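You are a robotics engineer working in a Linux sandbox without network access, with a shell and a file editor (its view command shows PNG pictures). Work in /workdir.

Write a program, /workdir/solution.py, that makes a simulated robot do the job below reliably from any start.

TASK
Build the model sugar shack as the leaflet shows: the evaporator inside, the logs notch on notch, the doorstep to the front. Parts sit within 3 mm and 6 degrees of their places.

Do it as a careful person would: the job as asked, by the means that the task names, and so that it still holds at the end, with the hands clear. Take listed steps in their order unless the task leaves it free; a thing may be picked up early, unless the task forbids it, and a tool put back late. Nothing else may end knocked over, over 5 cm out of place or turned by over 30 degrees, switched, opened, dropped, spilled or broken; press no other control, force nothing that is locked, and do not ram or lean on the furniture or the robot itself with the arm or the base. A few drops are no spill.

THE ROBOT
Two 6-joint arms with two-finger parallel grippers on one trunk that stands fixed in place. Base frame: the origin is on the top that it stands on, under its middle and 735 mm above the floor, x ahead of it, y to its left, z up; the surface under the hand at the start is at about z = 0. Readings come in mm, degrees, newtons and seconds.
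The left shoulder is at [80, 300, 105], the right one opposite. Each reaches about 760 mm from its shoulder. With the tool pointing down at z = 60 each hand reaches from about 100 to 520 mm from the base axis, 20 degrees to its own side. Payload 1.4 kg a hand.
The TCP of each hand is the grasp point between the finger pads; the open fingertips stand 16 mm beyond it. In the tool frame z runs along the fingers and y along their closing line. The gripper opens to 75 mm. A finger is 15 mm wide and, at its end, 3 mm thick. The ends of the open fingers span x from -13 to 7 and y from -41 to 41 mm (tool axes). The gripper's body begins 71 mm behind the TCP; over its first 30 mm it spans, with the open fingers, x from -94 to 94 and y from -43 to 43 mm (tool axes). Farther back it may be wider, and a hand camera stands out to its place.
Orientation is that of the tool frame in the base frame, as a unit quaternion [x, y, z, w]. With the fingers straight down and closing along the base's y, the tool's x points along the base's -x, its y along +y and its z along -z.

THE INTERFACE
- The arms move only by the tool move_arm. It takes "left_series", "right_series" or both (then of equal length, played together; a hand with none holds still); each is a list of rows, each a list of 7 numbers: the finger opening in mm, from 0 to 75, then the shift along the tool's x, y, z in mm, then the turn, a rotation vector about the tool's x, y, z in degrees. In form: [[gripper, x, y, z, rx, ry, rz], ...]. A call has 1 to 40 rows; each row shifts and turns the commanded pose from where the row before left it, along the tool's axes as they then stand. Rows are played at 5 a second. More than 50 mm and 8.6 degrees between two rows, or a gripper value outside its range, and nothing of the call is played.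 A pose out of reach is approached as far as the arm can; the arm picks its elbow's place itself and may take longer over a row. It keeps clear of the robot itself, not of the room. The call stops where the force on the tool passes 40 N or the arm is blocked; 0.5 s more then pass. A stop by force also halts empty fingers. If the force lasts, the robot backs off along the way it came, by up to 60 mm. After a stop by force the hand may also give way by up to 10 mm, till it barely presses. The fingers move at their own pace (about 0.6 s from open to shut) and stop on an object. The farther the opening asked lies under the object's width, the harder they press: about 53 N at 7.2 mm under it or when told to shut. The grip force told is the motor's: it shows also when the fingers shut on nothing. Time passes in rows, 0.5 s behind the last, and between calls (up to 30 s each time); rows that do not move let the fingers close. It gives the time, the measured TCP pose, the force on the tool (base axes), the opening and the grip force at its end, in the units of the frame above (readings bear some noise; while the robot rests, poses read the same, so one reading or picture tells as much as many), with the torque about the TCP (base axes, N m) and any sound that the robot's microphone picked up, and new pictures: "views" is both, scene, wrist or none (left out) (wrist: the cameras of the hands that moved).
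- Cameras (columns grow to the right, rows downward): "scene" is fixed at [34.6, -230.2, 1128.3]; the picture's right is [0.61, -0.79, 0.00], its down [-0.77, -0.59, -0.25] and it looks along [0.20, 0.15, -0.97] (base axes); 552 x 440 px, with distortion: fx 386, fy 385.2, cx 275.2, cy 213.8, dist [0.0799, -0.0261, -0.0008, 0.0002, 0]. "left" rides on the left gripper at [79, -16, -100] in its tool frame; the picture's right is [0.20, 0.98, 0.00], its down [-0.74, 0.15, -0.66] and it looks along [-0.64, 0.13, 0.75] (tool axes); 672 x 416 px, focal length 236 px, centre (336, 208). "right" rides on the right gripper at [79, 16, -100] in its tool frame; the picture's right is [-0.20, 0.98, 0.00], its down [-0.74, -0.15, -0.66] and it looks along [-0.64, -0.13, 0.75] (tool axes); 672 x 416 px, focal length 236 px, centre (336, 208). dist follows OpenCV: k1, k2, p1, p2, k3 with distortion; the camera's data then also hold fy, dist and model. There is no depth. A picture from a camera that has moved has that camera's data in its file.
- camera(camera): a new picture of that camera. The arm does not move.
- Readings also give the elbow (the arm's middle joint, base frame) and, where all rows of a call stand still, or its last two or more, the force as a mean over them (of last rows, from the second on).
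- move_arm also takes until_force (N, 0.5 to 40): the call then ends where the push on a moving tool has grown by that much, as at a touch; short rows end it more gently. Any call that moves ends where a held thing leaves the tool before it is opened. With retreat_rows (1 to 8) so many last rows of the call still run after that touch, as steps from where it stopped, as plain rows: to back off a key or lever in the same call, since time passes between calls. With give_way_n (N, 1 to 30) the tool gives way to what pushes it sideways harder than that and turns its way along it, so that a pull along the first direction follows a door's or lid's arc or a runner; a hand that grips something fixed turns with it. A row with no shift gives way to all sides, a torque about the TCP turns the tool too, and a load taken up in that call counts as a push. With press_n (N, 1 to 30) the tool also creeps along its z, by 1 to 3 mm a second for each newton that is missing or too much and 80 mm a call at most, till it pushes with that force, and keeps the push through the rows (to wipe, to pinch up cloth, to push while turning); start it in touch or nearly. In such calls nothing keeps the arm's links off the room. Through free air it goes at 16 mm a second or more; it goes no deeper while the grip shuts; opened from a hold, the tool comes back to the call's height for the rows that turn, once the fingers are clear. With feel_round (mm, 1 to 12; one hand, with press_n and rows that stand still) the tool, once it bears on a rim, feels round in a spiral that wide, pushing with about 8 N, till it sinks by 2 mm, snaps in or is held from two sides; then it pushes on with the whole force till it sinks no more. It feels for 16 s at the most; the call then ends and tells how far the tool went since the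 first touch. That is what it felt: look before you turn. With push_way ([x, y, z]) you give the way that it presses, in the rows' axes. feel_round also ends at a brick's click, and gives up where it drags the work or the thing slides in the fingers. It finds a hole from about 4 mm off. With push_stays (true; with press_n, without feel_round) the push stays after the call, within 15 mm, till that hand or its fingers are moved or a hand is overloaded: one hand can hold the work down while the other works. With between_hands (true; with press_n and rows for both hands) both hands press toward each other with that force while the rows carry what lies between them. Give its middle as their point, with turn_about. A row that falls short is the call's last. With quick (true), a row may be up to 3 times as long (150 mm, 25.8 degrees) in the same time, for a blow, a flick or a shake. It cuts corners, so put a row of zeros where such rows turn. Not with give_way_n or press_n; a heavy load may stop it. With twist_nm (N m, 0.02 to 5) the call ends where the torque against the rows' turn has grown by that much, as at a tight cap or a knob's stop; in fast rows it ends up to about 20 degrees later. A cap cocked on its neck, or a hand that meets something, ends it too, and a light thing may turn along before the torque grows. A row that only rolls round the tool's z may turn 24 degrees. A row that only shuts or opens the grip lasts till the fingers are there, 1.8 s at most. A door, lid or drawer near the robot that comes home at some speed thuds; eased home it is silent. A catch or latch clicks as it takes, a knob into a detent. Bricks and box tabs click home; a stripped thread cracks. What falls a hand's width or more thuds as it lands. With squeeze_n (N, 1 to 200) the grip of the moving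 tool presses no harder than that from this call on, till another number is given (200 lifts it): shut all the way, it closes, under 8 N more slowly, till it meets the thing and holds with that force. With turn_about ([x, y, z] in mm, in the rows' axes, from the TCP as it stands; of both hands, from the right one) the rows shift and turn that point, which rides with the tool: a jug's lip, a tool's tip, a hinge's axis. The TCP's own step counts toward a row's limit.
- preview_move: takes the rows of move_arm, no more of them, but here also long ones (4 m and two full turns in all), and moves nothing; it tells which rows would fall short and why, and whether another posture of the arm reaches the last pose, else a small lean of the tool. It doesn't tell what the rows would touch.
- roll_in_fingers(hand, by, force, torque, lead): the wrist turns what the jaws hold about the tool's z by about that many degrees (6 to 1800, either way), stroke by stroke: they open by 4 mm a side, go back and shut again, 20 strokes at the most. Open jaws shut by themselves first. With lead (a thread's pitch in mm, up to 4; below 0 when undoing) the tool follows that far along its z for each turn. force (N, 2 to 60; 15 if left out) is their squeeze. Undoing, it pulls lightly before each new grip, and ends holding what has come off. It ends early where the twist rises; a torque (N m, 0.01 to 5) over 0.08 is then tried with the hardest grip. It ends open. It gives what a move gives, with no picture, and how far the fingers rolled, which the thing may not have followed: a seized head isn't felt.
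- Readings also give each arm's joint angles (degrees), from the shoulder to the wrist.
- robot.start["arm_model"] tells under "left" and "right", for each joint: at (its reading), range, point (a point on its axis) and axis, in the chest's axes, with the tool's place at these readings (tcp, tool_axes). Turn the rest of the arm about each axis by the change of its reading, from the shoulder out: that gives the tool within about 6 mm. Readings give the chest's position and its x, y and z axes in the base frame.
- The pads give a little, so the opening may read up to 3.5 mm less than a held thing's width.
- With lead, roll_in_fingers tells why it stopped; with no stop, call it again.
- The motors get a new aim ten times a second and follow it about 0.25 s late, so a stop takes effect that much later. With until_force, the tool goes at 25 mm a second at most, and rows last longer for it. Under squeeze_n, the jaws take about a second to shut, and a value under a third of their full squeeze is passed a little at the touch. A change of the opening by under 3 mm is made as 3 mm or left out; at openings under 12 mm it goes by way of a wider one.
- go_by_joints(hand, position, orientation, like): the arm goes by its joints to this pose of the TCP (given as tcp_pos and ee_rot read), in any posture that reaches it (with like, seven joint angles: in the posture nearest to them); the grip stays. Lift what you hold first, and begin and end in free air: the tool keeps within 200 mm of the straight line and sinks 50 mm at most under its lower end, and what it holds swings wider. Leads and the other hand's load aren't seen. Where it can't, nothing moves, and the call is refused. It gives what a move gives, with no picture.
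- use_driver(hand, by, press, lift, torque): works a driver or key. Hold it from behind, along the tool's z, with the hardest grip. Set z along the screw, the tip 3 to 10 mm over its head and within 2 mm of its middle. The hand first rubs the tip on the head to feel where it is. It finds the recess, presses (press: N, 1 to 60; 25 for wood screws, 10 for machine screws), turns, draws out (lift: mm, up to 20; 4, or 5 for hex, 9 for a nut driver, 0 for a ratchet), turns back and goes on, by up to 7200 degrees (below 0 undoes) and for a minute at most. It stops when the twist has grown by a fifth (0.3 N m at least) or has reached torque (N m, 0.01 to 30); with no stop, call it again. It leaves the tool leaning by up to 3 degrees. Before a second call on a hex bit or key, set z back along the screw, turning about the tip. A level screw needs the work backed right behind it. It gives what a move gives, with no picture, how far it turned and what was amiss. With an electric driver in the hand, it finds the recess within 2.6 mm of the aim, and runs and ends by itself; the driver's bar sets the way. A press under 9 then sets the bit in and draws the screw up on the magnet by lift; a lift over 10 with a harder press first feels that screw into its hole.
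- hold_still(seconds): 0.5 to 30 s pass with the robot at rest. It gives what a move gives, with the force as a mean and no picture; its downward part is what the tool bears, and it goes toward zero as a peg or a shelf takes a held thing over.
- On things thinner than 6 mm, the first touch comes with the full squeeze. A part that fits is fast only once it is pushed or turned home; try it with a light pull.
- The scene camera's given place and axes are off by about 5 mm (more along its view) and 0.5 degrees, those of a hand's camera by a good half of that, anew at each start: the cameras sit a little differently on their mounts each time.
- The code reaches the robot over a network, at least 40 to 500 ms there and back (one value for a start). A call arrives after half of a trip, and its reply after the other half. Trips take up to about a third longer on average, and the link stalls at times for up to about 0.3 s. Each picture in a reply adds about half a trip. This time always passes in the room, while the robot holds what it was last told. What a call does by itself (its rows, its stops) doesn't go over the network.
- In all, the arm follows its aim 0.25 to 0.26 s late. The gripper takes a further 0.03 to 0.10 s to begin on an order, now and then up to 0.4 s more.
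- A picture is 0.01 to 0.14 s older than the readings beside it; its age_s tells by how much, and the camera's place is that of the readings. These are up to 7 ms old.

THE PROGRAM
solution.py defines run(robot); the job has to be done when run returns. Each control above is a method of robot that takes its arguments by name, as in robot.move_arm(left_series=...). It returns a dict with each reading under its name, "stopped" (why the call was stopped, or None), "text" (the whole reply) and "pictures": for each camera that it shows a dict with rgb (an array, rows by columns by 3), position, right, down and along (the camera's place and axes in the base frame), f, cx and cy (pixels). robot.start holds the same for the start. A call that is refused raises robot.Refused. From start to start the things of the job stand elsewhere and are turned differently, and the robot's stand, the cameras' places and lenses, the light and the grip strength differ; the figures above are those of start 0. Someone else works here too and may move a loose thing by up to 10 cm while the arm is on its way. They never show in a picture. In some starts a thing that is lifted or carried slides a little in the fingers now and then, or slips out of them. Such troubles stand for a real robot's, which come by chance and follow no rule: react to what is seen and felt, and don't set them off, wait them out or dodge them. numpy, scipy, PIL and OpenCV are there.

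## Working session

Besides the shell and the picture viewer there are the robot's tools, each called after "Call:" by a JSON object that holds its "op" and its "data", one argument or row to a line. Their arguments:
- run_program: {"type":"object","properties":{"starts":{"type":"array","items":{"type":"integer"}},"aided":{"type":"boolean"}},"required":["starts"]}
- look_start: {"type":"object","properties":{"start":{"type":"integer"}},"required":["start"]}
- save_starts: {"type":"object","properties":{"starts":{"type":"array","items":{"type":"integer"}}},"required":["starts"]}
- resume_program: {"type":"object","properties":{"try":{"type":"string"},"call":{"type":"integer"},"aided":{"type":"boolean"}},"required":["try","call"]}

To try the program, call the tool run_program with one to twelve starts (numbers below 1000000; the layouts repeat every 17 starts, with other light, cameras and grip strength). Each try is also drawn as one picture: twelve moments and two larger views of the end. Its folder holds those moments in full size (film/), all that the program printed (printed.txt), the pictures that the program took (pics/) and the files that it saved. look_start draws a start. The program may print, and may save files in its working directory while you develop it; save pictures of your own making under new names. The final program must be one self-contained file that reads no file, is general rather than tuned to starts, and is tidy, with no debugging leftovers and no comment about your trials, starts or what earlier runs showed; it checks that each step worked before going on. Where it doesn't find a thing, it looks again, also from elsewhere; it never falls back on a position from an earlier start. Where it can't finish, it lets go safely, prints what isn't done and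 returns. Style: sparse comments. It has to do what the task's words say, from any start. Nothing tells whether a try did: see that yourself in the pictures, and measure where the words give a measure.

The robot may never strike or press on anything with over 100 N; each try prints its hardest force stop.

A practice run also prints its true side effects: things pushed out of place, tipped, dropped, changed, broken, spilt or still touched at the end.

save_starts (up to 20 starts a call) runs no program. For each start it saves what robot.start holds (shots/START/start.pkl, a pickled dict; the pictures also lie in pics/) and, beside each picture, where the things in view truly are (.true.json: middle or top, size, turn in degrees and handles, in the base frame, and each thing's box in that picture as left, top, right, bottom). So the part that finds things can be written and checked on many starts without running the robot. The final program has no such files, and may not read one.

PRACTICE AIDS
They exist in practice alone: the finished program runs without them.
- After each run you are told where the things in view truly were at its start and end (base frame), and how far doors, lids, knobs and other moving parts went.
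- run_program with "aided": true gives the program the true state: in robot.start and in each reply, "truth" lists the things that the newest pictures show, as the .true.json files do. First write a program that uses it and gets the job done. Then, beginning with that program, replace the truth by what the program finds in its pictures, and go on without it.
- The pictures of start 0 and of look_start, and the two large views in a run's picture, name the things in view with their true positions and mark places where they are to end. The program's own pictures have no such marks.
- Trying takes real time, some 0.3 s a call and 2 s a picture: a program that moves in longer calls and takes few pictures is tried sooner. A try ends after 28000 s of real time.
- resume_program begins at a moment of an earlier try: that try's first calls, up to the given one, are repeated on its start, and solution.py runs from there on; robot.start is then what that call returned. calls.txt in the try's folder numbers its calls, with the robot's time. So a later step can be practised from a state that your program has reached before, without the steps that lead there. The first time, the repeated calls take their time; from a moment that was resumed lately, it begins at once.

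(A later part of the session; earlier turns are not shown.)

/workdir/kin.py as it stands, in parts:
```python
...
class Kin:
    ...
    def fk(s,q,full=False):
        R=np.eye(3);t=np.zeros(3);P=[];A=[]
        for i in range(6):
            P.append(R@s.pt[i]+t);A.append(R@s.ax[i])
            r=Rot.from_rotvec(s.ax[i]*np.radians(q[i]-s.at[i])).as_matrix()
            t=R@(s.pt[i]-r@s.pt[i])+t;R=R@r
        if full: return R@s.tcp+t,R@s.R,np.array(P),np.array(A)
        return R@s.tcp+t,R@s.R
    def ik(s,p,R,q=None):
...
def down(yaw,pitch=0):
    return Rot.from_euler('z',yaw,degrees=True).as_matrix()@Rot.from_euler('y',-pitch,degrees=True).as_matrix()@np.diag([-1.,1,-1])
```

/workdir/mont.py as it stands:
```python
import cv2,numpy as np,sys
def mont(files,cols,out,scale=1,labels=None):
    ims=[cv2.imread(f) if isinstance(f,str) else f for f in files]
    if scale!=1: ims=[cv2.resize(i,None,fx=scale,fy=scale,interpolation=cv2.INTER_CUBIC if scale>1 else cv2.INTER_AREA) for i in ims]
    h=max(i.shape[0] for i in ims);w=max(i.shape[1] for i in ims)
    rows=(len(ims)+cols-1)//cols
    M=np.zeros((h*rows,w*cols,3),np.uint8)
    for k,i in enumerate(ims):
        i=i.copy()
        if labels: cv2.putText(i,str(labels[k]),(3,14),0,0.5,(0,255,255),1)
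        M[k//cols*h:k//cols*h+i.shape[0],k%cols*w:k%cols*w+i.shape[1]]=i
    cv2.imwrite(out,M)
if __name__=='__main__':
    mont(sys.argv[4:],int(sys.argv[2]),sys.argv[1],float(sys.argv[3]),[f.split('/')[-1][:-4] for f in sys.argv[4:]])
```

```bash
cd /workdir; head -c 6000 runs/003_start10/printed.txt; ls runs/003_start10 runs/003_start10/*; cat runs/003_start10/calls.txt | head
```

```text
/workdir/runs/003_start10 ['.link', 'solution.py', 'printed.txt', 'pics'] True 2 ['Refused', 'start']
left 1.0 [396.  295.3 134.5] err [ 0.  -0.2 -0.1] [-0.  -0.  -0.1] F [0.9, -0.3, 0.3] None [0.6, 25.1, 0.0, 71.7, 83.7, 89.7, 0.6]
left 2.0 [396.  295.3 134.5] err [ 0.  -0.2 -0.1] [-0.  -0.  -0.1] F [-0.1, -0.2, 0.1] None [0.6, 25.1, 0.0, 71.7, 83.7, 89.7, 0.6]
left 2.9 [396.  295.3 134.5] err [ 0.  -0.2 -0.1] [-0.  -0.  -0.1] F [-0.1, 0.4, 0.3] None [0.6, 25.1, 0.0, 71.7, 83.7, 89.7, 0.6]
time_s: 2.9
left_tcp_pos: [396.0, 295.1, 134.4]
left_ee_rot: [0.0, 1.0, -0.003, -0.004]
left_force: [-0.1, 0.4, 0.3]
left_mean force: [-0.2, -0.08, -0.11]
left_wrist_torque: [0.01, -0.02, 0.0]
left_opening: 75.0
left_grasp_force: 0.0
left_joint angles: [0.6, 25.1, 0.0, 71.7, 83.7, 89.7, 0.6]
left_elbow: [192.0, 299.0, 344.0]
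right_tcp_pos: [396.1, -295.4, 127.2]
right_ee_rot: [0.0, 1.0, 0.004, -0.006]
right_force: [0.2, -0.5, 0.2]
right_mean force: [0.19, 0.21, -0.14]
right_wrist_torque: [0.01, 0.0, -0.01]
right_opening: 75.0
right_grasp_force: 0.1
right_joint angles: [0.5, 25.0, 0.0, 73.6, 82.1, 89.6, 0.5]
right_elbow: [192.0, -299.0, 344.0]
left joints allow a turn about the tool's z of: [120.0, -120.0]
chest position: [0.1, -0.1, 105.0]
chest axes: [[1.0, 0.0, 0.0], [0.0, 1.0, 0.0], [0.0, 0.0, 1.0]]
left 4.9 [400. 296. 200.] err [ 1.  -0.3  0.3] [-0.2  0.7 -0.1] F [3.3, 0.2, 3.3] None [0.7, -5.3, 0.0, 96.3, 54.6, 90.2, 0.6]
left 7.1 [665.8 120.  290. ] err [-104.2   70.2  -24.9] [-0.3  2.3  2.7] F [-4.6, 1.3, -0.6] None [13.7, 43.1, 0.0, 17.2, 77.2, 95.9, 7.2]
left 8.8 [622.6 120.  210. ] err [-107.3   68.2  -33.2] [0.2 4.4 2.5] F [5.1, -0.7, 2.2] None [15.5, 16.9, 0.0, 79.9, 43.0, 97.0, 8.5]
left 10.4 [579.4 120.  130. ] err [-113.1   67.4  -32.3] [0.4 4.7 2.6] F [4.9, -0.7, 0.2] None [17.8, 7.9, 0.0, 108.8, 23.7, 98.5, 10.2]
left 12.4 [665.8  30.  290. ] err [-111.2   82.3  -47.4] [-0.6  2.4  2.5] F [-0.7, 0.4, 1.1] None [23.4, 46.5, 0.0, 16.8, 75.5, 102.0, 14.6]
left 14.1 [622.6  30.  210. ] err [-114.5   78.4  -58.9] [0.4 4.7 2.5] F [7.1, -3.6, 2.8] None [26.4, 22.3, 0.0, 78.0, 41.5, 103.9, 17.1]
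left 15.7 [579.4  30.  130. ] err [-120.9   76.9  -56.9] [0.5 4.8 2.6] F [4.1, -2.5, 1.5] None [29.9, 15.1, 0.0, 105.3, 22.3, 106.1, 20.0]
left 17.5 [450.  30. 200.] err [-115.3   69.4  -46.8] [0.3 4.3 2.5] F [1.4, -0.2, 0.7] None [44.2, -7.5, 0.0, 110.6, 43.3, 114.4, 32.2]
left 20.3 [400. 296. 200.] err [-132.    67.4  -41. ] [0.3 4.  2.9] F [-1.0, -2.6, -2.4] None [-20.5, -30.0, 0.0, 121.2, 58.9, 81.3, -15.4]
right 22.3 [ 400. -296.  200.] err [0. 0. 0.] [0.2 0.7 0.1] F [0.3, -1.1, -0.2] None [0.6, -5.4, 0.0, 96.5, 54.6, 90.1, 0.6]
right 24.3 [ 665.8 -220.   290. ] err [-92.7 -27.8 -36.8] [-0.3  4.  -2.7] F [2.3, -0.2, -0.1] None [6.0, 44.7, 0.0, 16.5, 77.9, 91.0, 1.3]
right 25.9 [ 622.6 -220.   210. ] err [-99.9 -27.  -43.8] [-0.7  5.7 -2.2] F [0.2, -1.1, -2.4] None [6.9, 16.8, 0.0, 81.9, 42.0, 91.3, 1.5]
right 27.6 [ 579.4 -220.   130. ] err [-100.7  -23.4  -27.3] [-0.4  4.  -2.2] F [5.4, -0.1, 0.1] None [8.3, 6.9, 0.0, 109.2, 23.0, 92.3, 2.6]
right 29.6 [ 665.8 -130.   290. ] err [-101.   -35.5  -47.9] [-0.5  4.1 -2.1] F [-2.6, -1.4, -2.0] None [16.7, 44.3, 0.0, 20.4, 75.0, 97.8, 8.9]
right 31.3 [ 622.6 -130.   210. ] err [-106.7  -35.2  -59.3] [-1.   5.5 -2.1] F [1.3, -0.7, -2.0] None [18.7, 19.5, 0.0, 81.7, 40.3, 99.1, 10.5]
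right 32.9 [ 579.4 -130.   130. ] err [-105.7  -31.9  -43.8] [-0.5  4.1 -2.1] F [4.6, 1.3, 0.5] None [21.3, 11.5, 0.0, 107.4, 21.4, 100.8, 12.5]
right 35.0 [665.8 -50.  290. ] err [-109.1  -46.6  -67.6] [-0.4  3.7 -2. ] F [-3.2, -2.2, -1.7] None [25.1, 48.3, 0.0, 18.0, 74.3, 103.3, 15.4]
right 36.6 [622.6 -50.  210. ] err [-116.1  -44.8  -76.5] [-1.1  4.9 -2.1] F [2.9, 1.3, -0.8] None [28.2, 23.8, 0.0, 79.6, 39.1, 105.2, 17.9]
right 38.2 [579.4 -50.  130. ] err [-115.8  -43.   -65. ] [-0.7  4.2 -2.2] F [4.5, 2.7, 0.5] None [31.5, 17.8, 0.0, 104.1, 20.6, 107.3, 20.6]
right 40.3 [ 450. -100.  200.] err [-111.1  -32.6  -51.9] [ 0.   2.9 -2.1] F [2.9, 1.8, 1.0] None [38.5, -13.2, 0.0, 117.4, 38.7, 111.5, 26.5]
time_s: 40.3
left_tcp_pos: [268.8, 364.0, 160.4]
left_ee_rot: [-0.024, 0.963, 0.01, 0.269]
left_force: [-1.1, -1.9, -1.5]
left_wrist_torque: [0.01, -0.01, 0.04]
left_opening: 75.0
left_grasp_force: 0.0
left_joint angles: [-20.6, -29.9, 0.0, 121.0, 59.0, 81.3, -15.5]
left_elbow: [-45.0, 261.0, 334.1]
right_tcp_pos: [338.9, -132.6, 148.1]
right_ee_rot: [-0.039, 0.932, 0.018, 0.359]
right_force: [2.9, 1.8, 1.0]
right_wrist_torque: [0.05, -0.06, 0.06]
right_opening: 75.0
right_grasp_force: 0.1
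right_joint angles: [38.5, -13.2, 0.0, 117.4, 38.7, 111.5, 26.5]
right_elbow: [28.0, -325.0, 362.0]
right joints allow a turn about the tool's z of: [90.0, -150.0]
chest position: [0.1, -0.1, 105.0]
chest axes: [[1.0, 0.0, 0.0], [0.0, 1.0, 0.0], [0.0, 0.0, 1.0]]
right 42.2 [380. -40. 130.] err [-116.7  -35.   -50.4] [-0.2  2.8 -3.1] F [-3.7, -4.8, -1.7] None [45.9, 9.6, 0.0, 103.6, 59.3, 91.3, 19.1]
right 43.5 [340.   0. 110.] err [-115.4  -34.3  -48.6] [-0.1  2.7 -2.2] F [-2.6, -5.0, -1.5] None [53.6, 20.2, 0.0, 95.7, 65.7, 87.9, 25.8]
right 45.6 [ 300. -150.  110.] err [-117.6  -25.2  -46.9] [ 0.   3.1 -1.8] F [2.5, 1.3, 1.1] None [35.1, -10.2, 0.0, 128.7, 64.0, 88.1, 36.9]
right 47.5 [ 430. -170.  140.] err [-126.8  -32.2  -54.8] [-0.2  3.9 -2.3] F [-4.0, -1.6, -2.5] None [21.1, -2.2, 0.0, 114.8, 57.1, 94.5, 23.0]
right 49.6 [ 260. -280.  130.] err [-100.2  -12.5  -41. ] [-0.5  0.5 -2.4] F [1.4, 1.3, 0.8] None [2.8, -28.5, 0.0, 134.1, 74.9, 90.5, 5.1]
right 51.5 [ 380. -300.  140.] err [-109.2  -16.1  -46.5] [-0.6  2.3 -2.5] F [-4.4, 2.2, -2.7] None [-3.8, -10.5, 0.0, 120.4, 62.4, 90.4, -1.3]
right 53.3 [ 400. -420.  130.] err [-113.7  -17.1  -45.5] [-0.2  2.2 -2.4] F [-3.0, 2.6, -1.5] None [-28.9, 1.1, 0.0, 111.9, 59.9, 86.8, -26.3]
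right 55.2 [ 530. -380.  130.] err [-113.1  -24.1  -47.9] [-0.5  2.2 -2.4] F [-2.2, 0.9, 0.0] None [-17.6, 7.3, 0.0, 108.2, 37.5, 83.4, -13.8]
runs/003_start10/calls.txt
runs/003_start10/film.png
runs/003_start10/printed.txt
runs/003_start10/solution.py

runs/003_start10:
calls.txt
film
film.png
pics
printed.txt
solution.py

runs/003_start10/film:
00_0s.png
01_7s.png
02_18s.png
03_24s.png
04_35s.png
05_40s.png
06_44s.png
07_46s.png
08_50s.png
09_51s.png
10_55s.png
11_55s.png

runs/003_start10/pics:
000_left.json
000_left.png
000_right.json
000_right.png
000_scene.json
000_scene.png
005_left.json
005_left.png
007_left.json
007_left.png
008_left.json
008_left.png
009_left.json
009_left.png
011_left.json
011_left.png
012_left.json
012_left.png
017_right.json
017_right.png
019_right.json
019_right.png
020_right.json
020_right.png
021_right.json
021_right.png
023_right.json
023_right.png
024_right.json
024_right.png
025_right.json
025_right.png
027_right.json
027_right.png
028_right.json
028_right.png
031_right.json
031_right.png
031_scene.json
031_scene.png
032_right.json
032_right.png
032_scene.json
032_scene.png
033_right.json
033_right.png
033_scene.json
033_scene.png
034_right.json
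034_right.png
034_scene.json
034_scene.png
035_right.json
035_right.png
035_scene.json
035_scene.png
036_right.json
036_right.png
036_scene.json
036_scene.png
037_right.json
037_right.png
037_scene.json
037_scene.png
038_right.json
038_right.png
038_scene.json
038_scene.png
1 1.0 s move_arm
2 2.0 s move_arm
3 2.9 s move_arm
4 4.9 s move_arm
5 7.1 s move_arm
6 8.8 s move_arm
7 10.4 s move_arm
8 12.4 s move_arm
9 14.1 s move_arm
10 15.7 s move_arm
```

View /workdir/runs/003_start10/film.png

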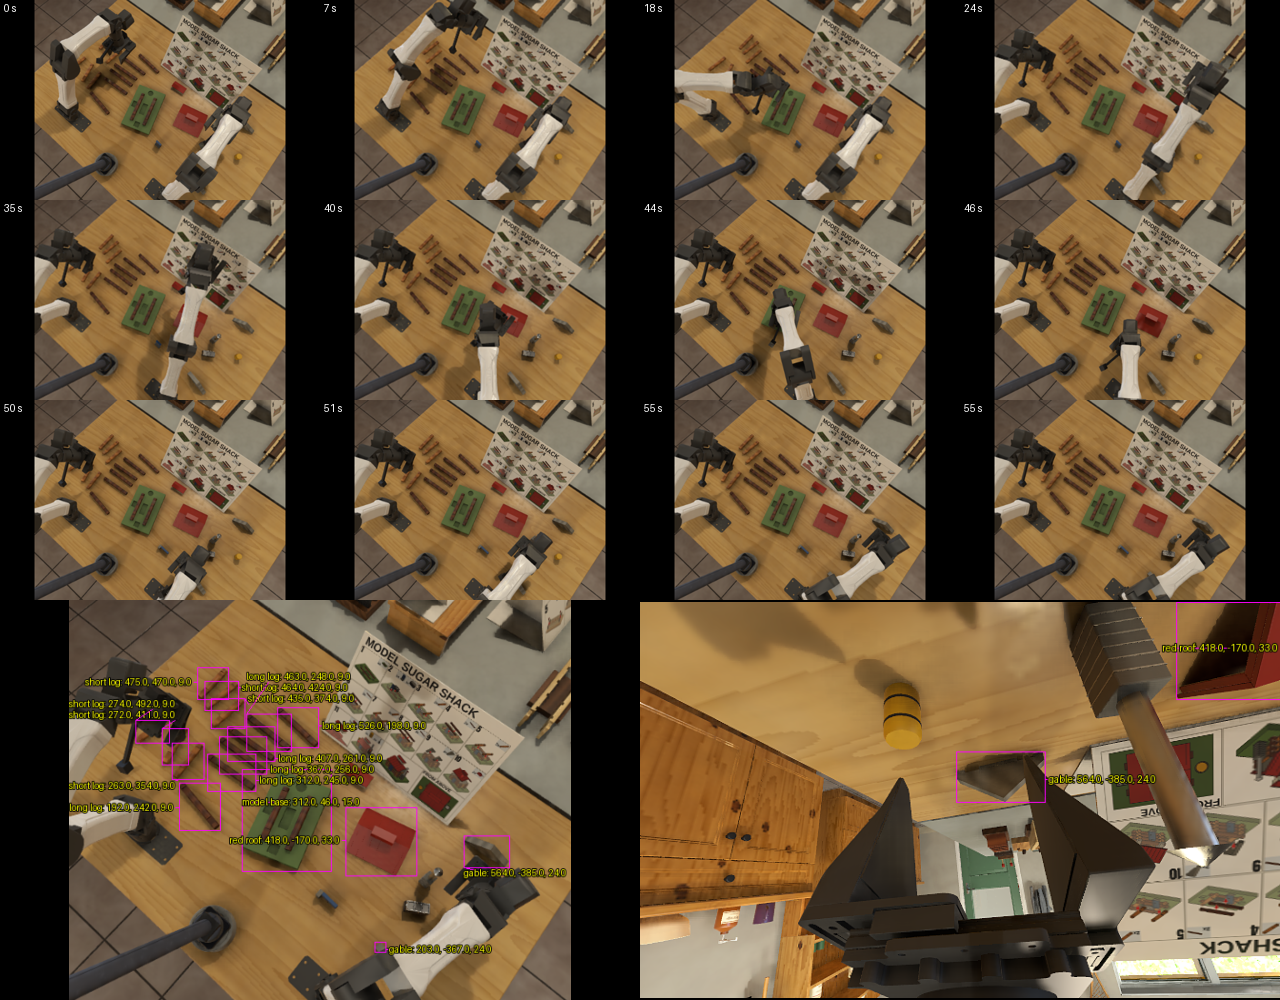

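```bash
cd /workdir; python3 -c "
from mont import *
d='runs/003_start10/pics/'
import glob
f=sorted(glob.glob(d+'0[012]*_left.png'))[1:]+sorted(glob.glob(d+'0[12]*_right.png'))
mont([cv2.imread(x)[::-1,::-1] for x in f],3,'view/a.png',1,[x[-13:] for x in f])
"
```

```text
(no output)
```

View /workdir/view/a.png

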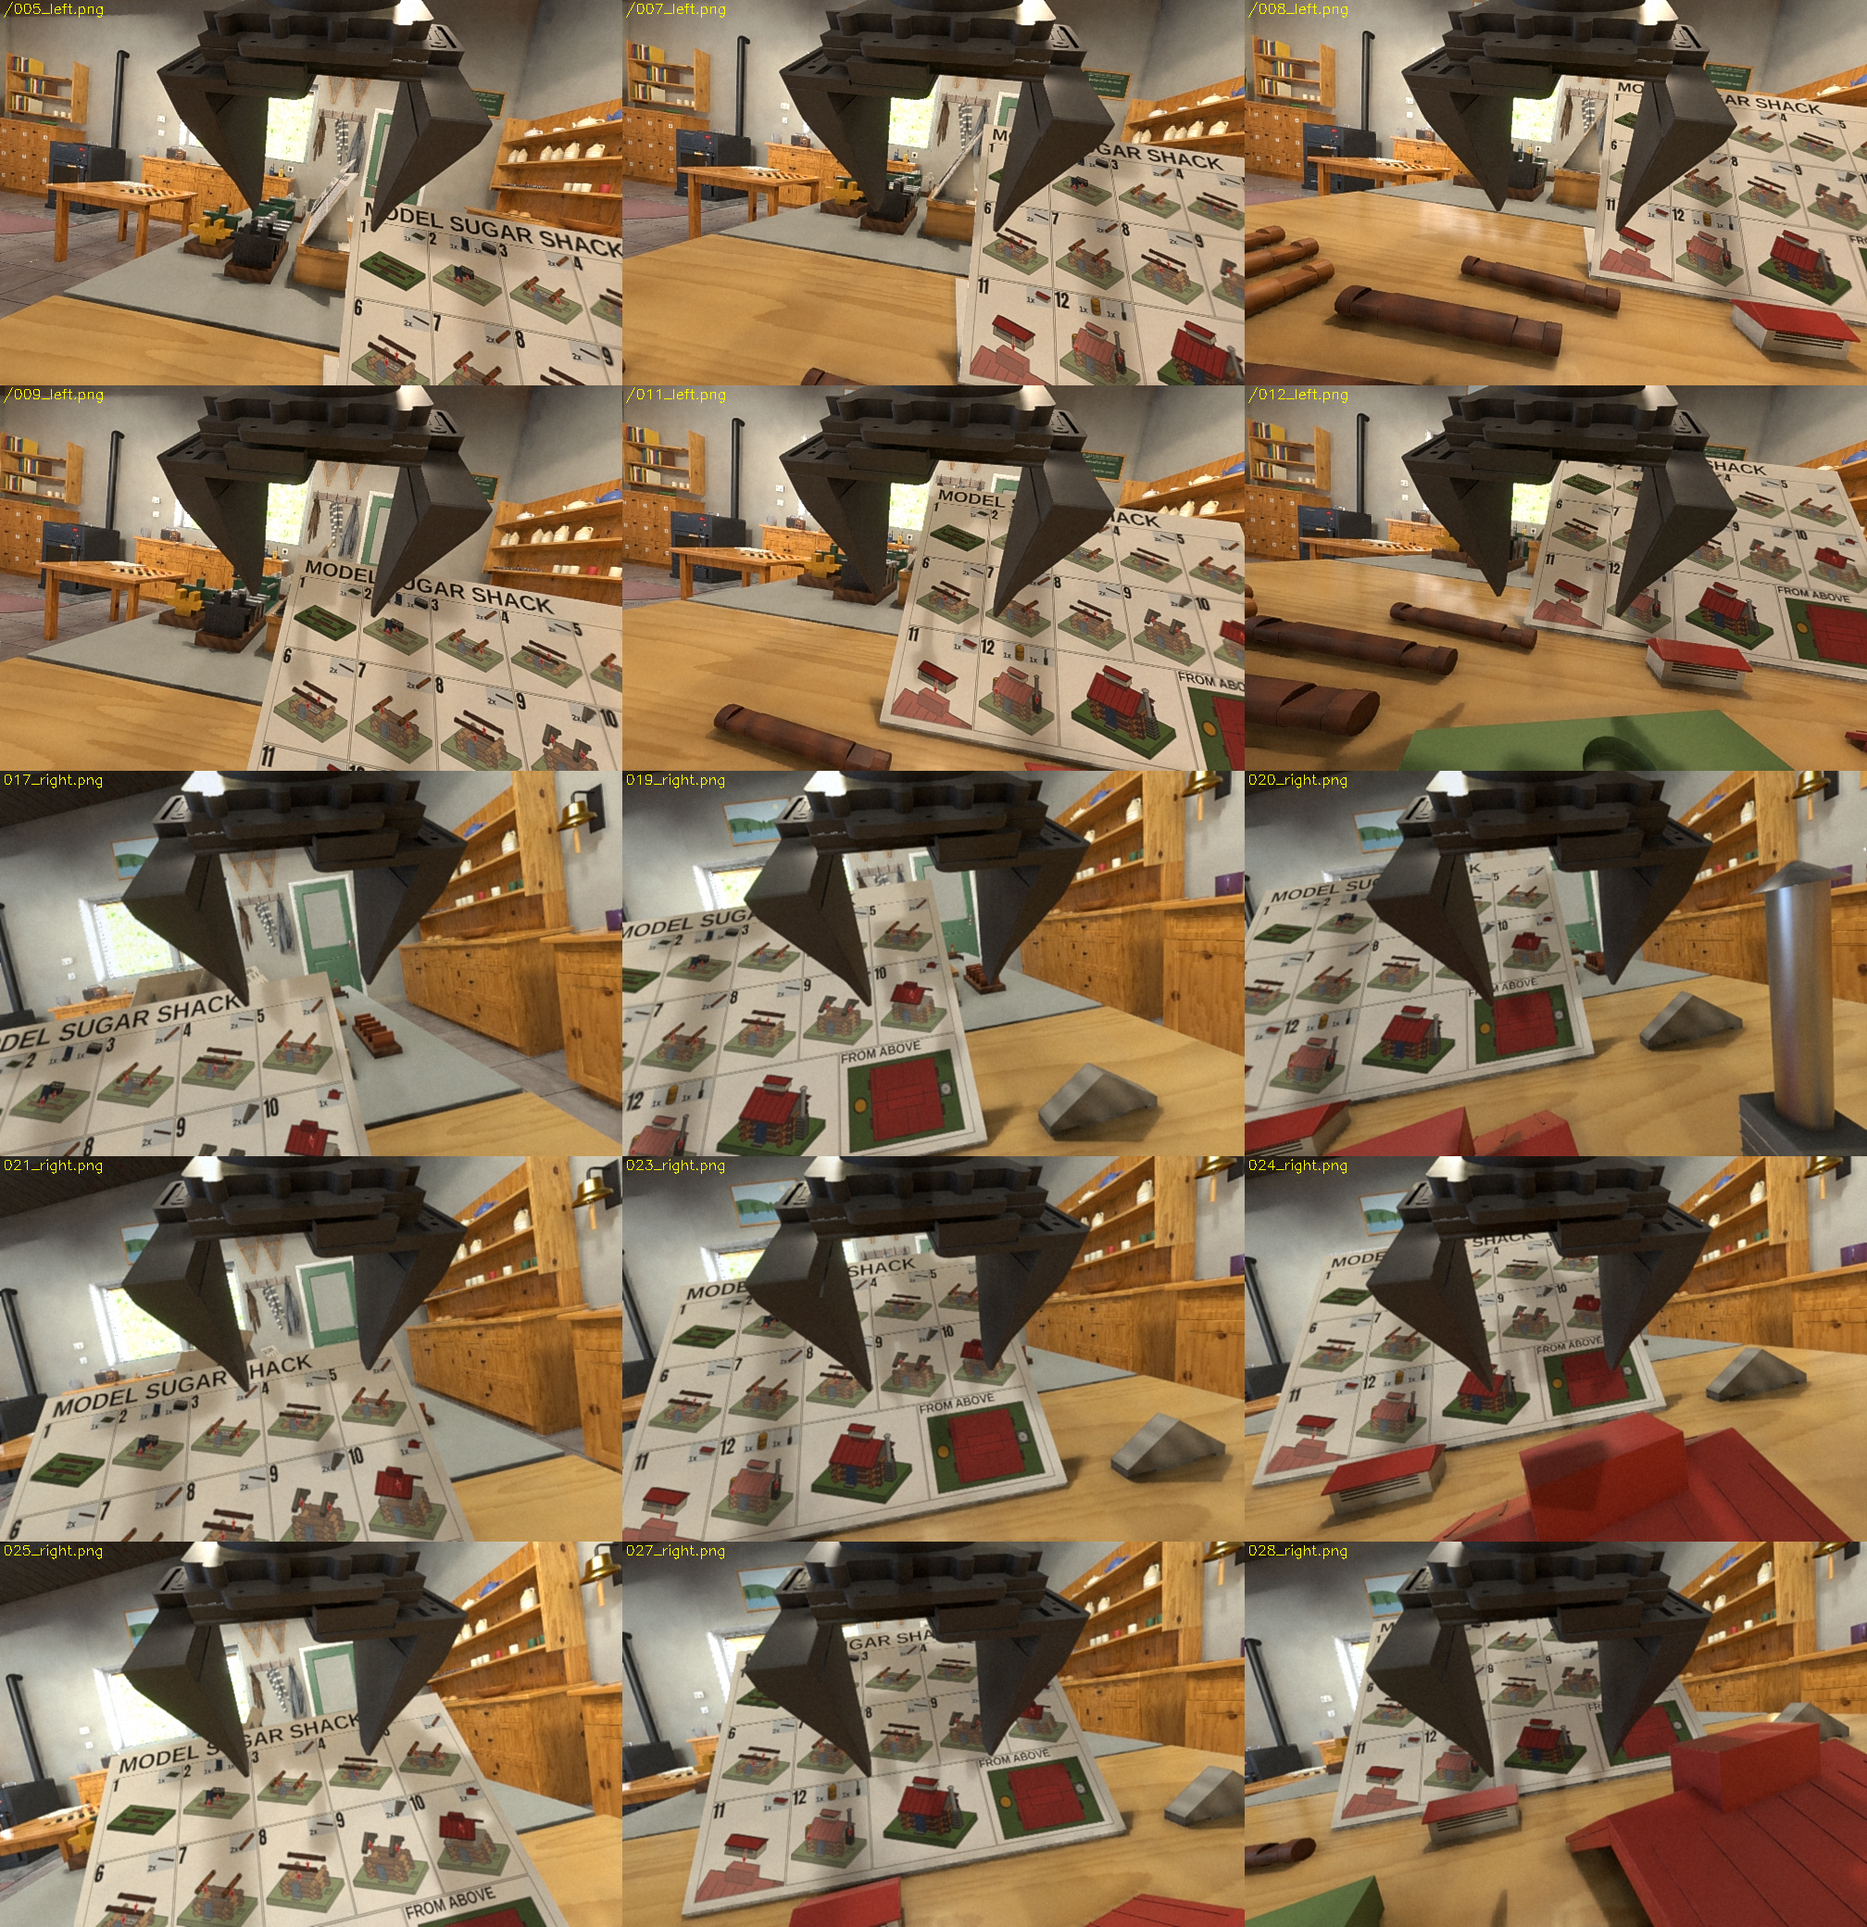

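```bash
cd /workdir; python3 -c "
from mont import *
d='runs/003_start10/pics/'
def c(f,x0,y0,x1,y1,s=4): return cv2.resize(cv2.imread(d+f)[::-1,::-1][y0:y1,x0:x1],None,fx=s,fy=s,interpolation=cv2.INTER_CUBIC)
mont([c('005_left.png',370,220,672,416,3),c('007_left.png',360,220,672,416,3),c('019_right.png',60,220,400,416,3),c('021_right.png',170,220,500,416,3)],2,'view/a.png')
import glob
f=sorted(glob.glob(d+'03*_right.png'))
mont([cv2.imread(x)[::-1,::-1] for x in f],3,'view/b.png',1,[x[-13:] for x in f])
"
```

```text
(no output)
```

View /workdir/view/a.png

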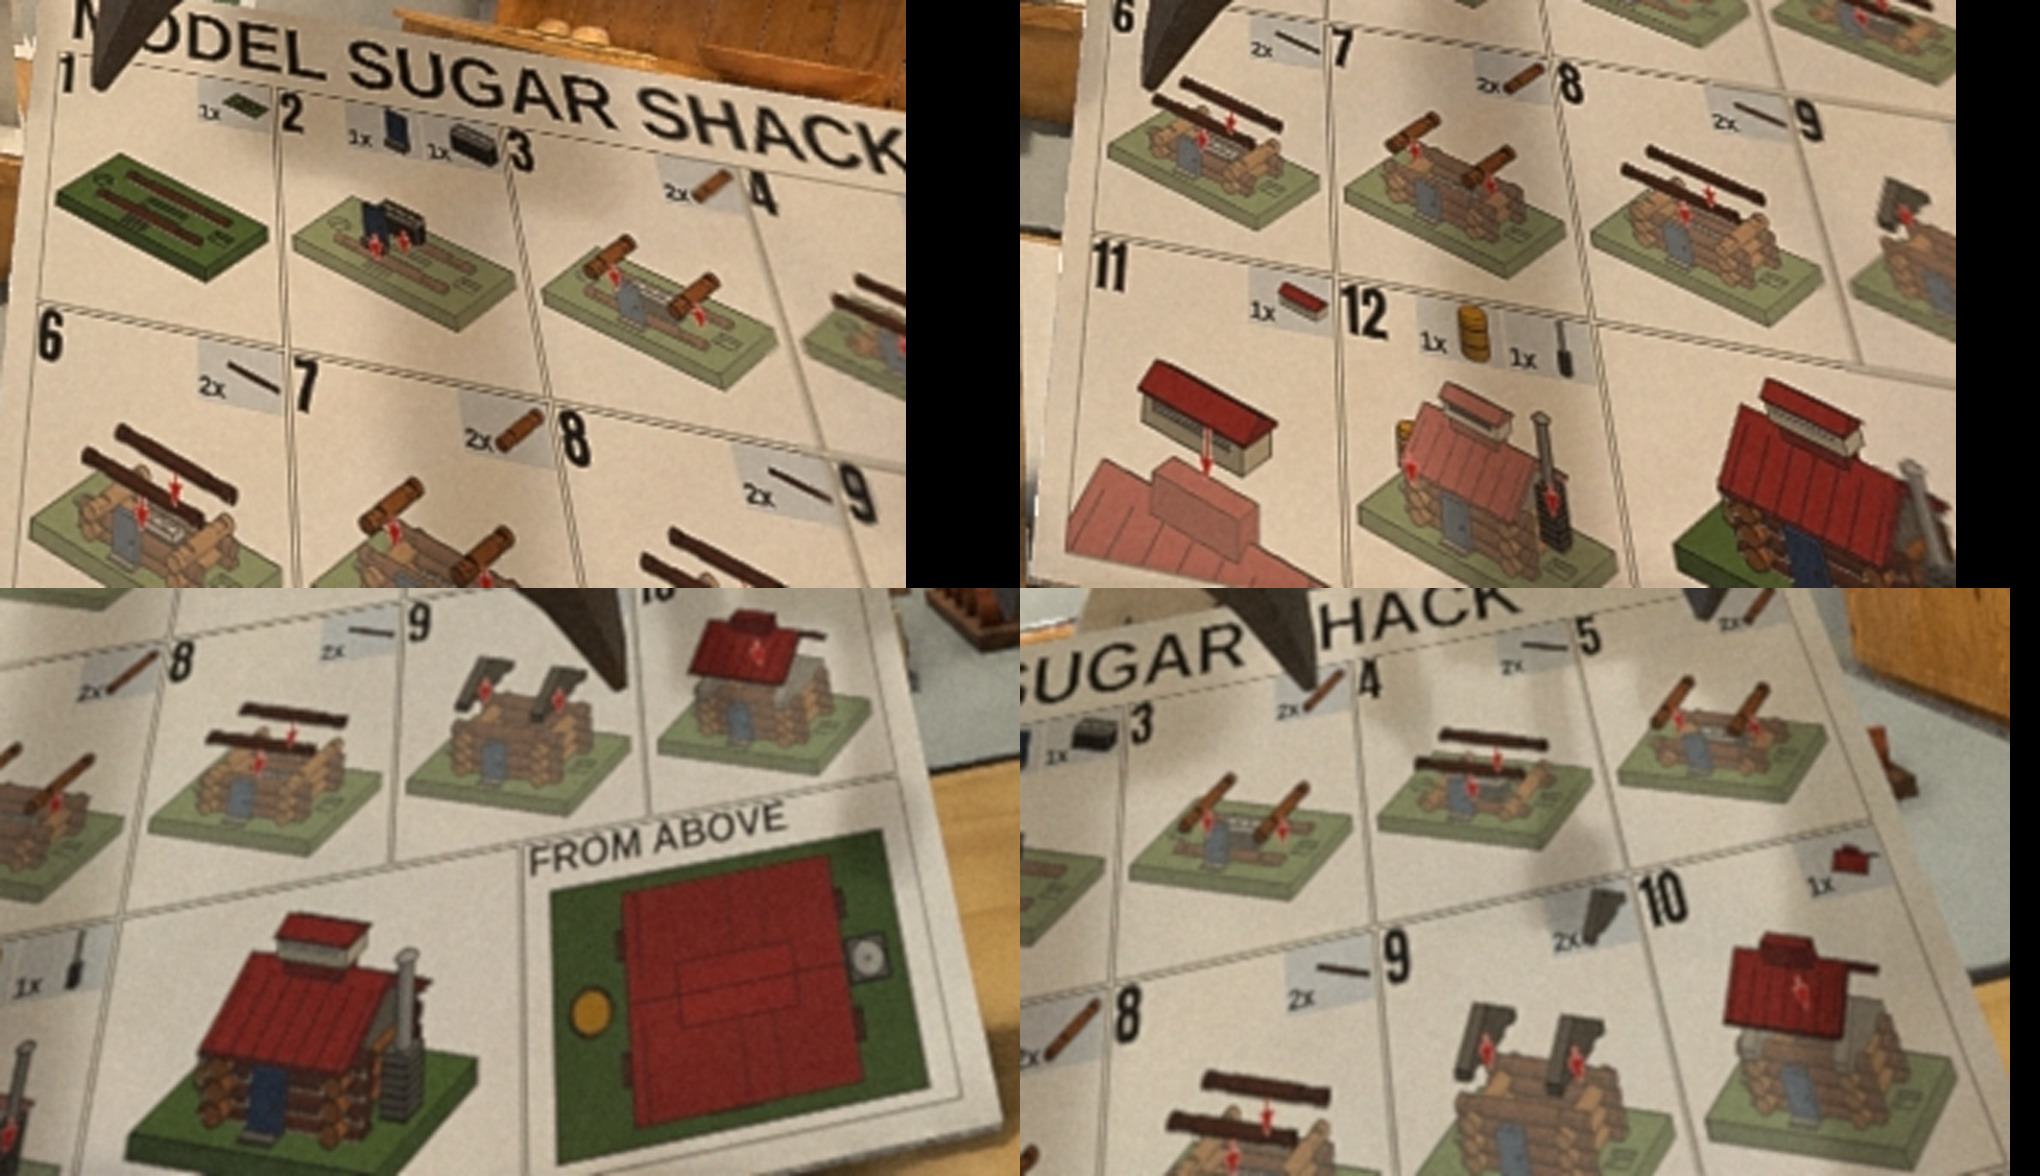

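View /workdir/view/b.png

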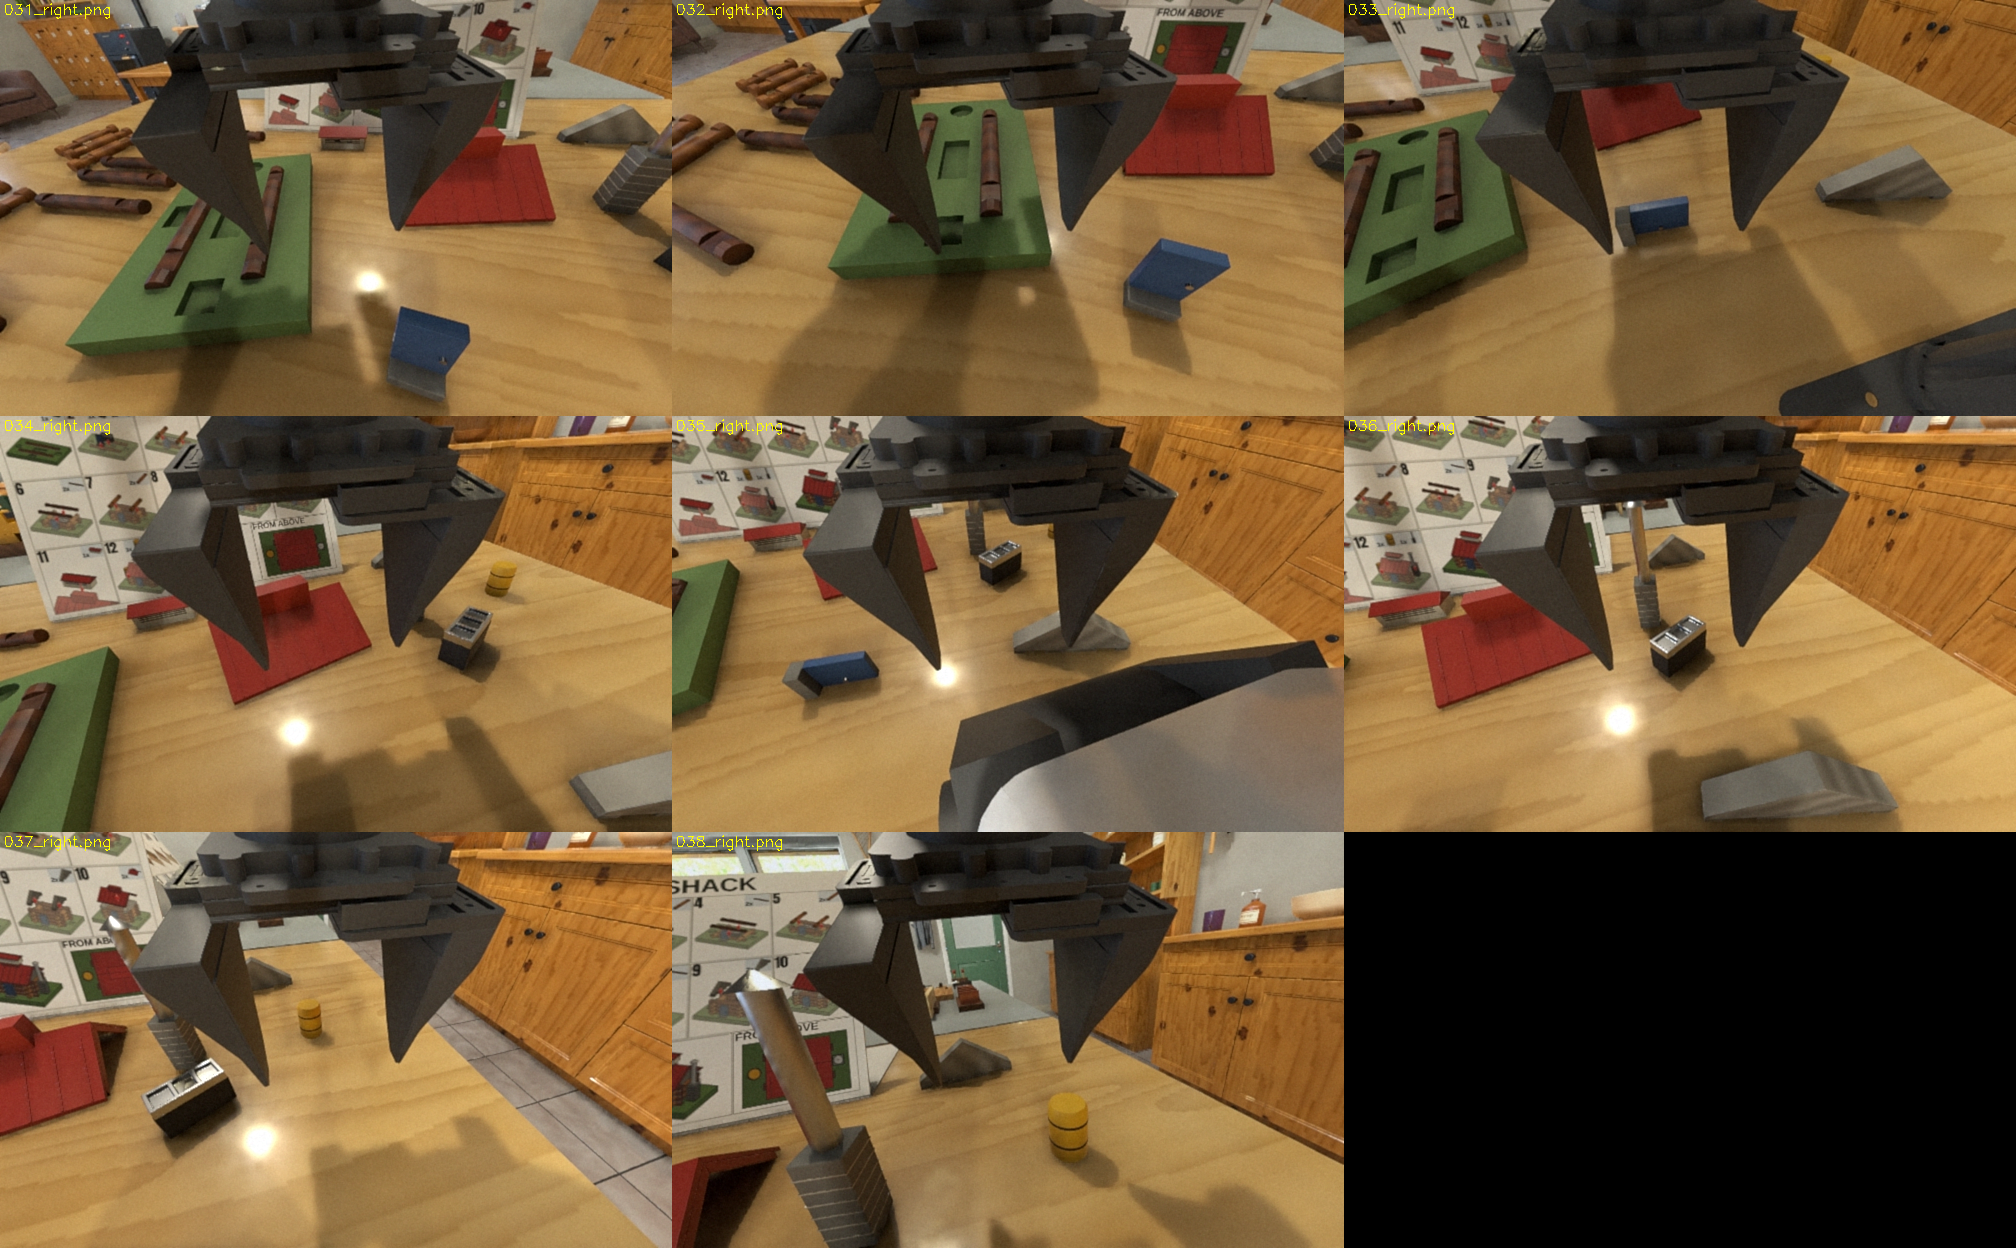

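```bash
cd /workdir; df -h . | tail -1; cat > dev.py <<'E'
import os, sys, time, pickle, glob
import numpy as np
from scipy.spatial.transform import Rotation as Rot
from kin import *

class Log:
    def __init__(s,robot):
        s.r=robot; s.start=robot.start; s.Refused=robot.Refused; s.f=open('log.pkl','wb'); s.put('start',{},robot.start)
    def put(s,name,kw,o):
        d=dict(o)
        if 'pictures' in d and d['pictures']:
            d['pictures']={c:{**{k:v for k,v in p.items() if k!='rgb'},'sum':int(p['rgb'].sum())} for c,p in d['pictures'].items()}
        pickle.dump((name,kw,d),s.f); s.f.flush()
    def __getattr__(s,n):
        def f(**kw):
            o=getattr(s.r,n)(**kw); s.put(n,kw,o); return o
        return f

class Arm:
    def __init__(s,robot,side):
        s.r=robot;s.side=side;s.last=robot.start
        s.k=Kin(robot.start['arm_model'][side],np.array(robot.start['chest position']))
        s.p,s.R=s.read();s.g=75;s.q=s.k.at.copy()
    def read(s):
        return np.array(s.last[s.side+'_tcp_pos']),Rot.from_quat(s.last[s.side+'_ee_rot']).as_matrix()
    def ok(s,p,R):
        q,e=s.k.ik(np.array(p,float),R)
        return q if e<.1 and (q>=s.k.rng[:,0]+2).all() and (q<=s.k.rng[:,1]-2).all() and q[2]>30 else None
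    def go(s,p,R,views='none',step=30,hold=1,joint=False,quiet=False,**kw):
        p=np.array(p,float)
        q=s.ok(p,R)
        if q is None:
            print('unreachable',s.side,p,s.k.ik(p,R)); return None
        rv=Rot.from_matrix(s.R.T@R).as_rotvec()
        n=int(max(1,np.ceil(np.linalg.norm(p-s.p)/step),np.ceil(np.degrees(np.linalg.norm(rv))/7)))
        way=[(s.p+(p-s.p)*i/n,s.R@Rot.from_rotvec(rv*i/n).as_matrix()) for i in range(1,n+1)]
        if joint or any(s.ok(*w) is None for w in way[:-1]):
            n=int(n*1.4)+1
            way=[s.k.fk(s.q+(q-s.q)*i/n) for i in range(1,n)]+[(p,R)]
        rows=[]
        for a,A in way:
            rows.append([s.g,*(s.R.T@(a-s.p)),*np.degrees(Rot.from_matrix(s.R.T@A).as_rotvec())]);s.p,s.R=a,A
        rows+=[[s.g,0,0,0,0,0,0]]*hold
        s.q=q
        s.last=s.r.move_arm(**{s.side+'_series':[[float(x) for x in r] for r in rows]},views=views,**kw)
        a,A=s.read()
        if not quiet: print(s.side[0],s.last['time_s'],p.round(1),'err',(a-p).round(1),np.degrees(Rot.from_matrix(A@R.T).as_rotvec()).round(1),'F',s.last[s.side+'_force'],s.last['stopped'],'dq',(np.array(s.last[s.side+'_joint angles'])[[0,1,3,4,5,6]]-q).round(1))
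        return s.last
    def look(s,at,dist,az,el,off=15,roll=0,views='wrist'):
        "camera at dist from the point; az: heading of view; el: view angle from the vertical; off: angle from tool z"
        d=np.array([np.sin(np.radians(el))*np.cos(np.radians(az)),np.sin(np.radians(el))*np.sin(np.radians(az)),-np.cos(np.radians(el))])
        R=down(az,el-off)@Rot.from_euler('z',roll,degrees=True).as_matrix()
        p=np.array(at)-dist*d-R@np.array([79,-16 if s.side=='left' else 16,-100])
        return p,R
E
cat > solution.py <<'E'
import sys
sys.path.insert(0,'/workdir')
from dev import *
def run(robot):
    robot=Log(robot)
    L=Arm(robot,'left');R=Arm(robot,'right')
    print(robot.preview_move(left_series=[[75,0,0,-30,0,0,0],[75,-300,0,0,0,0,0]])['text'])
    R.go([396,-296,210],down(0,25))
    R.go([330,-400,230],down(-20,25))
    L.go([330,120,130],down(-30,0))
    for ax in range(3):
        for sg in (1,-1):
            for i in range(8):
                L.go(L.p+np.eye(3)[ax]*.5*sg,L.R,hold=0)
    rng=np.random.default_rng(0)
    B=np.array([312,46,20])
    for A,home in ((L,([330,400,230],down(20,25))),(R,([330,-400,230],down(-20,25)))):
        n=0
        if A is R: A.go([330,-100,230],down(40,25))
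        while n<22:
            az=(-45 if A is L else 54)+rng.uniform(-100,100)
            R_=Rot.from_rotvec(np.r_[rng.normal(0,.25,2),0]).as_matrix()@down(az,0)
            cam=np.array([79,-16 if A is L else 16,-100])
            d=R_@np.array([-np.sin(.35),0,np.cos(.35)])
            p=B-rng.uniform(190,270)*d-R_@cam
            if p[2]<90 or A.ok(p,R_) is None or (A is R and p[1]<-60) or p[0]>450: continue
            A.go(p,R_,'wrist');n+=1
            if n==1: print(A.last['truth'])
        A.go([330,46,230],down(-45 if A is L else 54,25))
        A.go(*home)
E
```

```text
/dev/vda        252G  1.5G   80G   2% /
```

Call:
{"op": "run_program", "data": {
  "starts": [10],
  "aided": true
}}

```text
start 10: the program ran to its end; ended at 185 s after 100 calls; force stops 0; side effects: none; picture: runs/004_start10/film.png
truly, at the start (base frame, mm): model base middle [312.0, 46.0, 15.0], turned -162.0 degrees; short log middle [263.0, 354.0, 9.0], turned 8.0 degrees; short log middle [435.0, 374.0, 9.0], turned -4.0 degrees; long log middle [192.0, 242.0, 9.0], turned -99.0 degrees; long log middle [312.0, 245.0, 9.0], turned -86.0 degrees; short log middle [272.0, 411.0, 9.0], turned 18.0 degrees; short log middle [464.0, 424.0, 9.0], turned -5.0 degrees; long log middle [367.0, 256.0, 9.0], turned -88.0 degrees; long log middle [407.0, 261.0, 9.0], turned -87.0 degrees; short log middle [274.0, 492.0, 9.0], turned -5.0 degrees; short log middle [475.0, 470.0, 9.0], turned 3.0 degrees; long log middle [463.0, 248.0, 9.0], turned -90.0 degrees; long log middle [526.0, 198.0, 9.0], turned -96.0 degrees; gable middle [564.0, -385.0, 24.0], turned -177.0 degrees; gable middle [203.0, -367.0, 24.0], turned -14.0 degrees; red roof middle [418.0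, -170.0, 33.0], turned 103.0 degrees
truly, at the end (base frame, mm): model base middle [312.0, 46.0, 15.0], turned -162.0 degrees; short log middle [263.0, 354.0, 9.0], turned 8.0 degrees; short log middle [435.0, 374.0, 9.0], turned -4.0 degrees; long log middle [192.0, 242.0, 9.0], turned -99.0 degrees; long log middle [312.0, 245.0, 9.0], turned -86.0 degrees; short log middle [272.0, 411.0, 9.0], turned 18.0 degrees; short log middle [464.0, 424.0, 9.0], turned -5.0 degrees; long log middle [367.0, 256.0, 9.0], turned -88.0 degrees; long log middle [407.0, 261.0, 9.0], turned -87.0 degrees; short log middle [274.0, 492.0, 9.0], turned -5.0 degrees; short log middle [475.0, 470.0, 9.0], turned 3.0 degrees; long log middle [463.0, 248.0, 9.0], turned -90.0 degrees; long log middle [526.0, 198.0, 9.0], turned -96.0 degrees; gable middle [564.0, -385.0, 24.0], turned -177.0 degrees; gable middle [203.0, -367.0, 24.0], turned -14.0 degrees; red roof middle [418.0, -170.0, 33.0], turned 103.0 degrees
1 -0.9  0.9] F [-3.4, -3.9, -2.9] None dq [ 0.3 -1.   1.1 -1.   0.4 -0.7]
r 133.4 [294.4  11.2 102.1] err [-1.4  0.  -4.3] [-1.   0.3  0.9] F [3.7, 5.0, 1.2] None dq [ 0.2  0.9 -0.5  0.6  0.2 -0.8]
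r 135.1 [275.5  28.2 128. ] err [-1.5 -1.6  0.9] [ 0.7 -0.  -0.1] F [-2.1, -5.4, -2.6] None dq [-0.2 -1.1  1.4 -0.8 -0.4  0.1]
r 137.9 [304.5  24.3 106.8] err [-1.7  0.2  3.8] [ 0.3 -0.3 -0. ] F [-3.3, -5.1, -1.4] None dq [ 0.2 -0.6 -0.   0.2  0.1  0.2]
r 141.8 [295.4  24.  164.5] err [ 2.9  2.1 -2.7] [ 0.   0.2 -0.4] F [2.0, 6.8, 3.7] None dq [-0.3  0.9 -0.5 -0.3 -0.1  0.2]
r 144.6 [288.3  29.9 138.9] err [-2.2  0.2  1.1] [0.4 0.1 0.7] F [-2.2, -5.9, -2.5] None dq [ 0.1 -0.7  0.7 -0.3 -0.4 -0.5]
r 146.1 [294.9  26.1 149.2] err [-1.9 -0.8  1.8] [-0.1 -0.5  0.7] F [-3.9, -5.7, -4.1] None dq [ 0.3 -0.7  0.8 -0.3  0.4 -0.4]
r 148.1 [330.   14.8 120.8] err [-1.3 -1.3  4. ] [-0.1 -0.3  0.7] F [-2.8, -0.7, 0.0] None dq [ 0.2 -0.2 -0.6  0.9  0.3 -0.7]
r 154.8 [313.8  50.5 143.8] err [ 0.8 -0.5 -4.6] [-0.5  1.  -0.9] F [0.7, -0.5, 0.5] None dq [-0.4  1.1 -0.8  0.6 -0.5  0.6]
r 159.4 [304.9 -27.1 119.3] err [-0.1 -0.  -3. ] [-0.8  0.5  0.4] F [3.0, 3.1, 2.8] None dq [ 0.1  0.9 -0.7  0.7  0.2 -0.3]
r 161.9 [300.6  29.  106.3] err [-3.  -3.1  0.7] [ 0.1  1.  -0.3] F [-1.5, -3.8, -0.8] None dq [-0.3 -0.4  0.3  0.7 -0.7  0.5]
r 164.0 [282.6  -6.3 136.1] err [ 2.8  3.4 -1.1] [-0.3 -0.4  0.5] F [2.1, 3.4, 1.0] None dq [ 0.3  1.  -1.  -0.1  0.4 -0.4]
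r 165.8 [300.8  16.4 139.5] err [-1.5 -1.   1.6] [-0.2 -0.7  0.4] F [-5.0, -5.1, -3.3] None dq [ 0.3 -0.6  0.5 -0.1  0.6 -0.2]
r 170.7 [282.8  -4.7 127.9] err [-1.   0.  -1.1] [-0.9  0.5 -0.6] F [1.1, 2.7, 1.1] None dq [ 0.4  0.8 -1.   1.3  0.7  0.9]
r 172.1 [315.1  13.  162.7] err [-1.5 -1.9 -0.3] [-0.1 -0.4 -0.5] F [-4.1, -4.0, -2.6] None dq [ 0.2 -0.6  0.9 -0.5  0.5  0.6]
r 175.2 [321.4  24.5 114.3] err [-3.3 -2.2  1.1] [-0.8  0.2  0.4] F [-4.4, -4.1, -2.4] None dq [ 0.3 -0.2 -0.1  0.9  0.3 -0.3]
r 176.8 [281.2  46.9 142.7] err [-0.4 -0.6  0.8] [0.6 0.3 0.2] F [-0.8, -8.2, -2.7] None dq [-0.2 -0.7  0.8 -0.6 -0.5 -0.3]
r 179.5 [322.8  35.4 162.1] err [-0.8  0.5 -2.9] [-0.5  0.1 -0.4] F [-2.2, -2.3, -2.1] None dq [ 0.2  0.5 -0.1  0.2  0.3  0.6]
unreachable right [330.  46. 230.] (array([51.90337462, 34.73848235, 34.1076255 , 86.16809456, 89.11537808,
       -1.90526555]), np.float64(0.0017551975529991966))
r 185.2 [ 330. -400.  230.] err [-0.4  1.5 -2. ] [-0.8  0.2  0.4] F [-2.3, 1.9, -4.3] None dq [ 0.8 -0.4  1.  -0.6  0.8  0. ]
```

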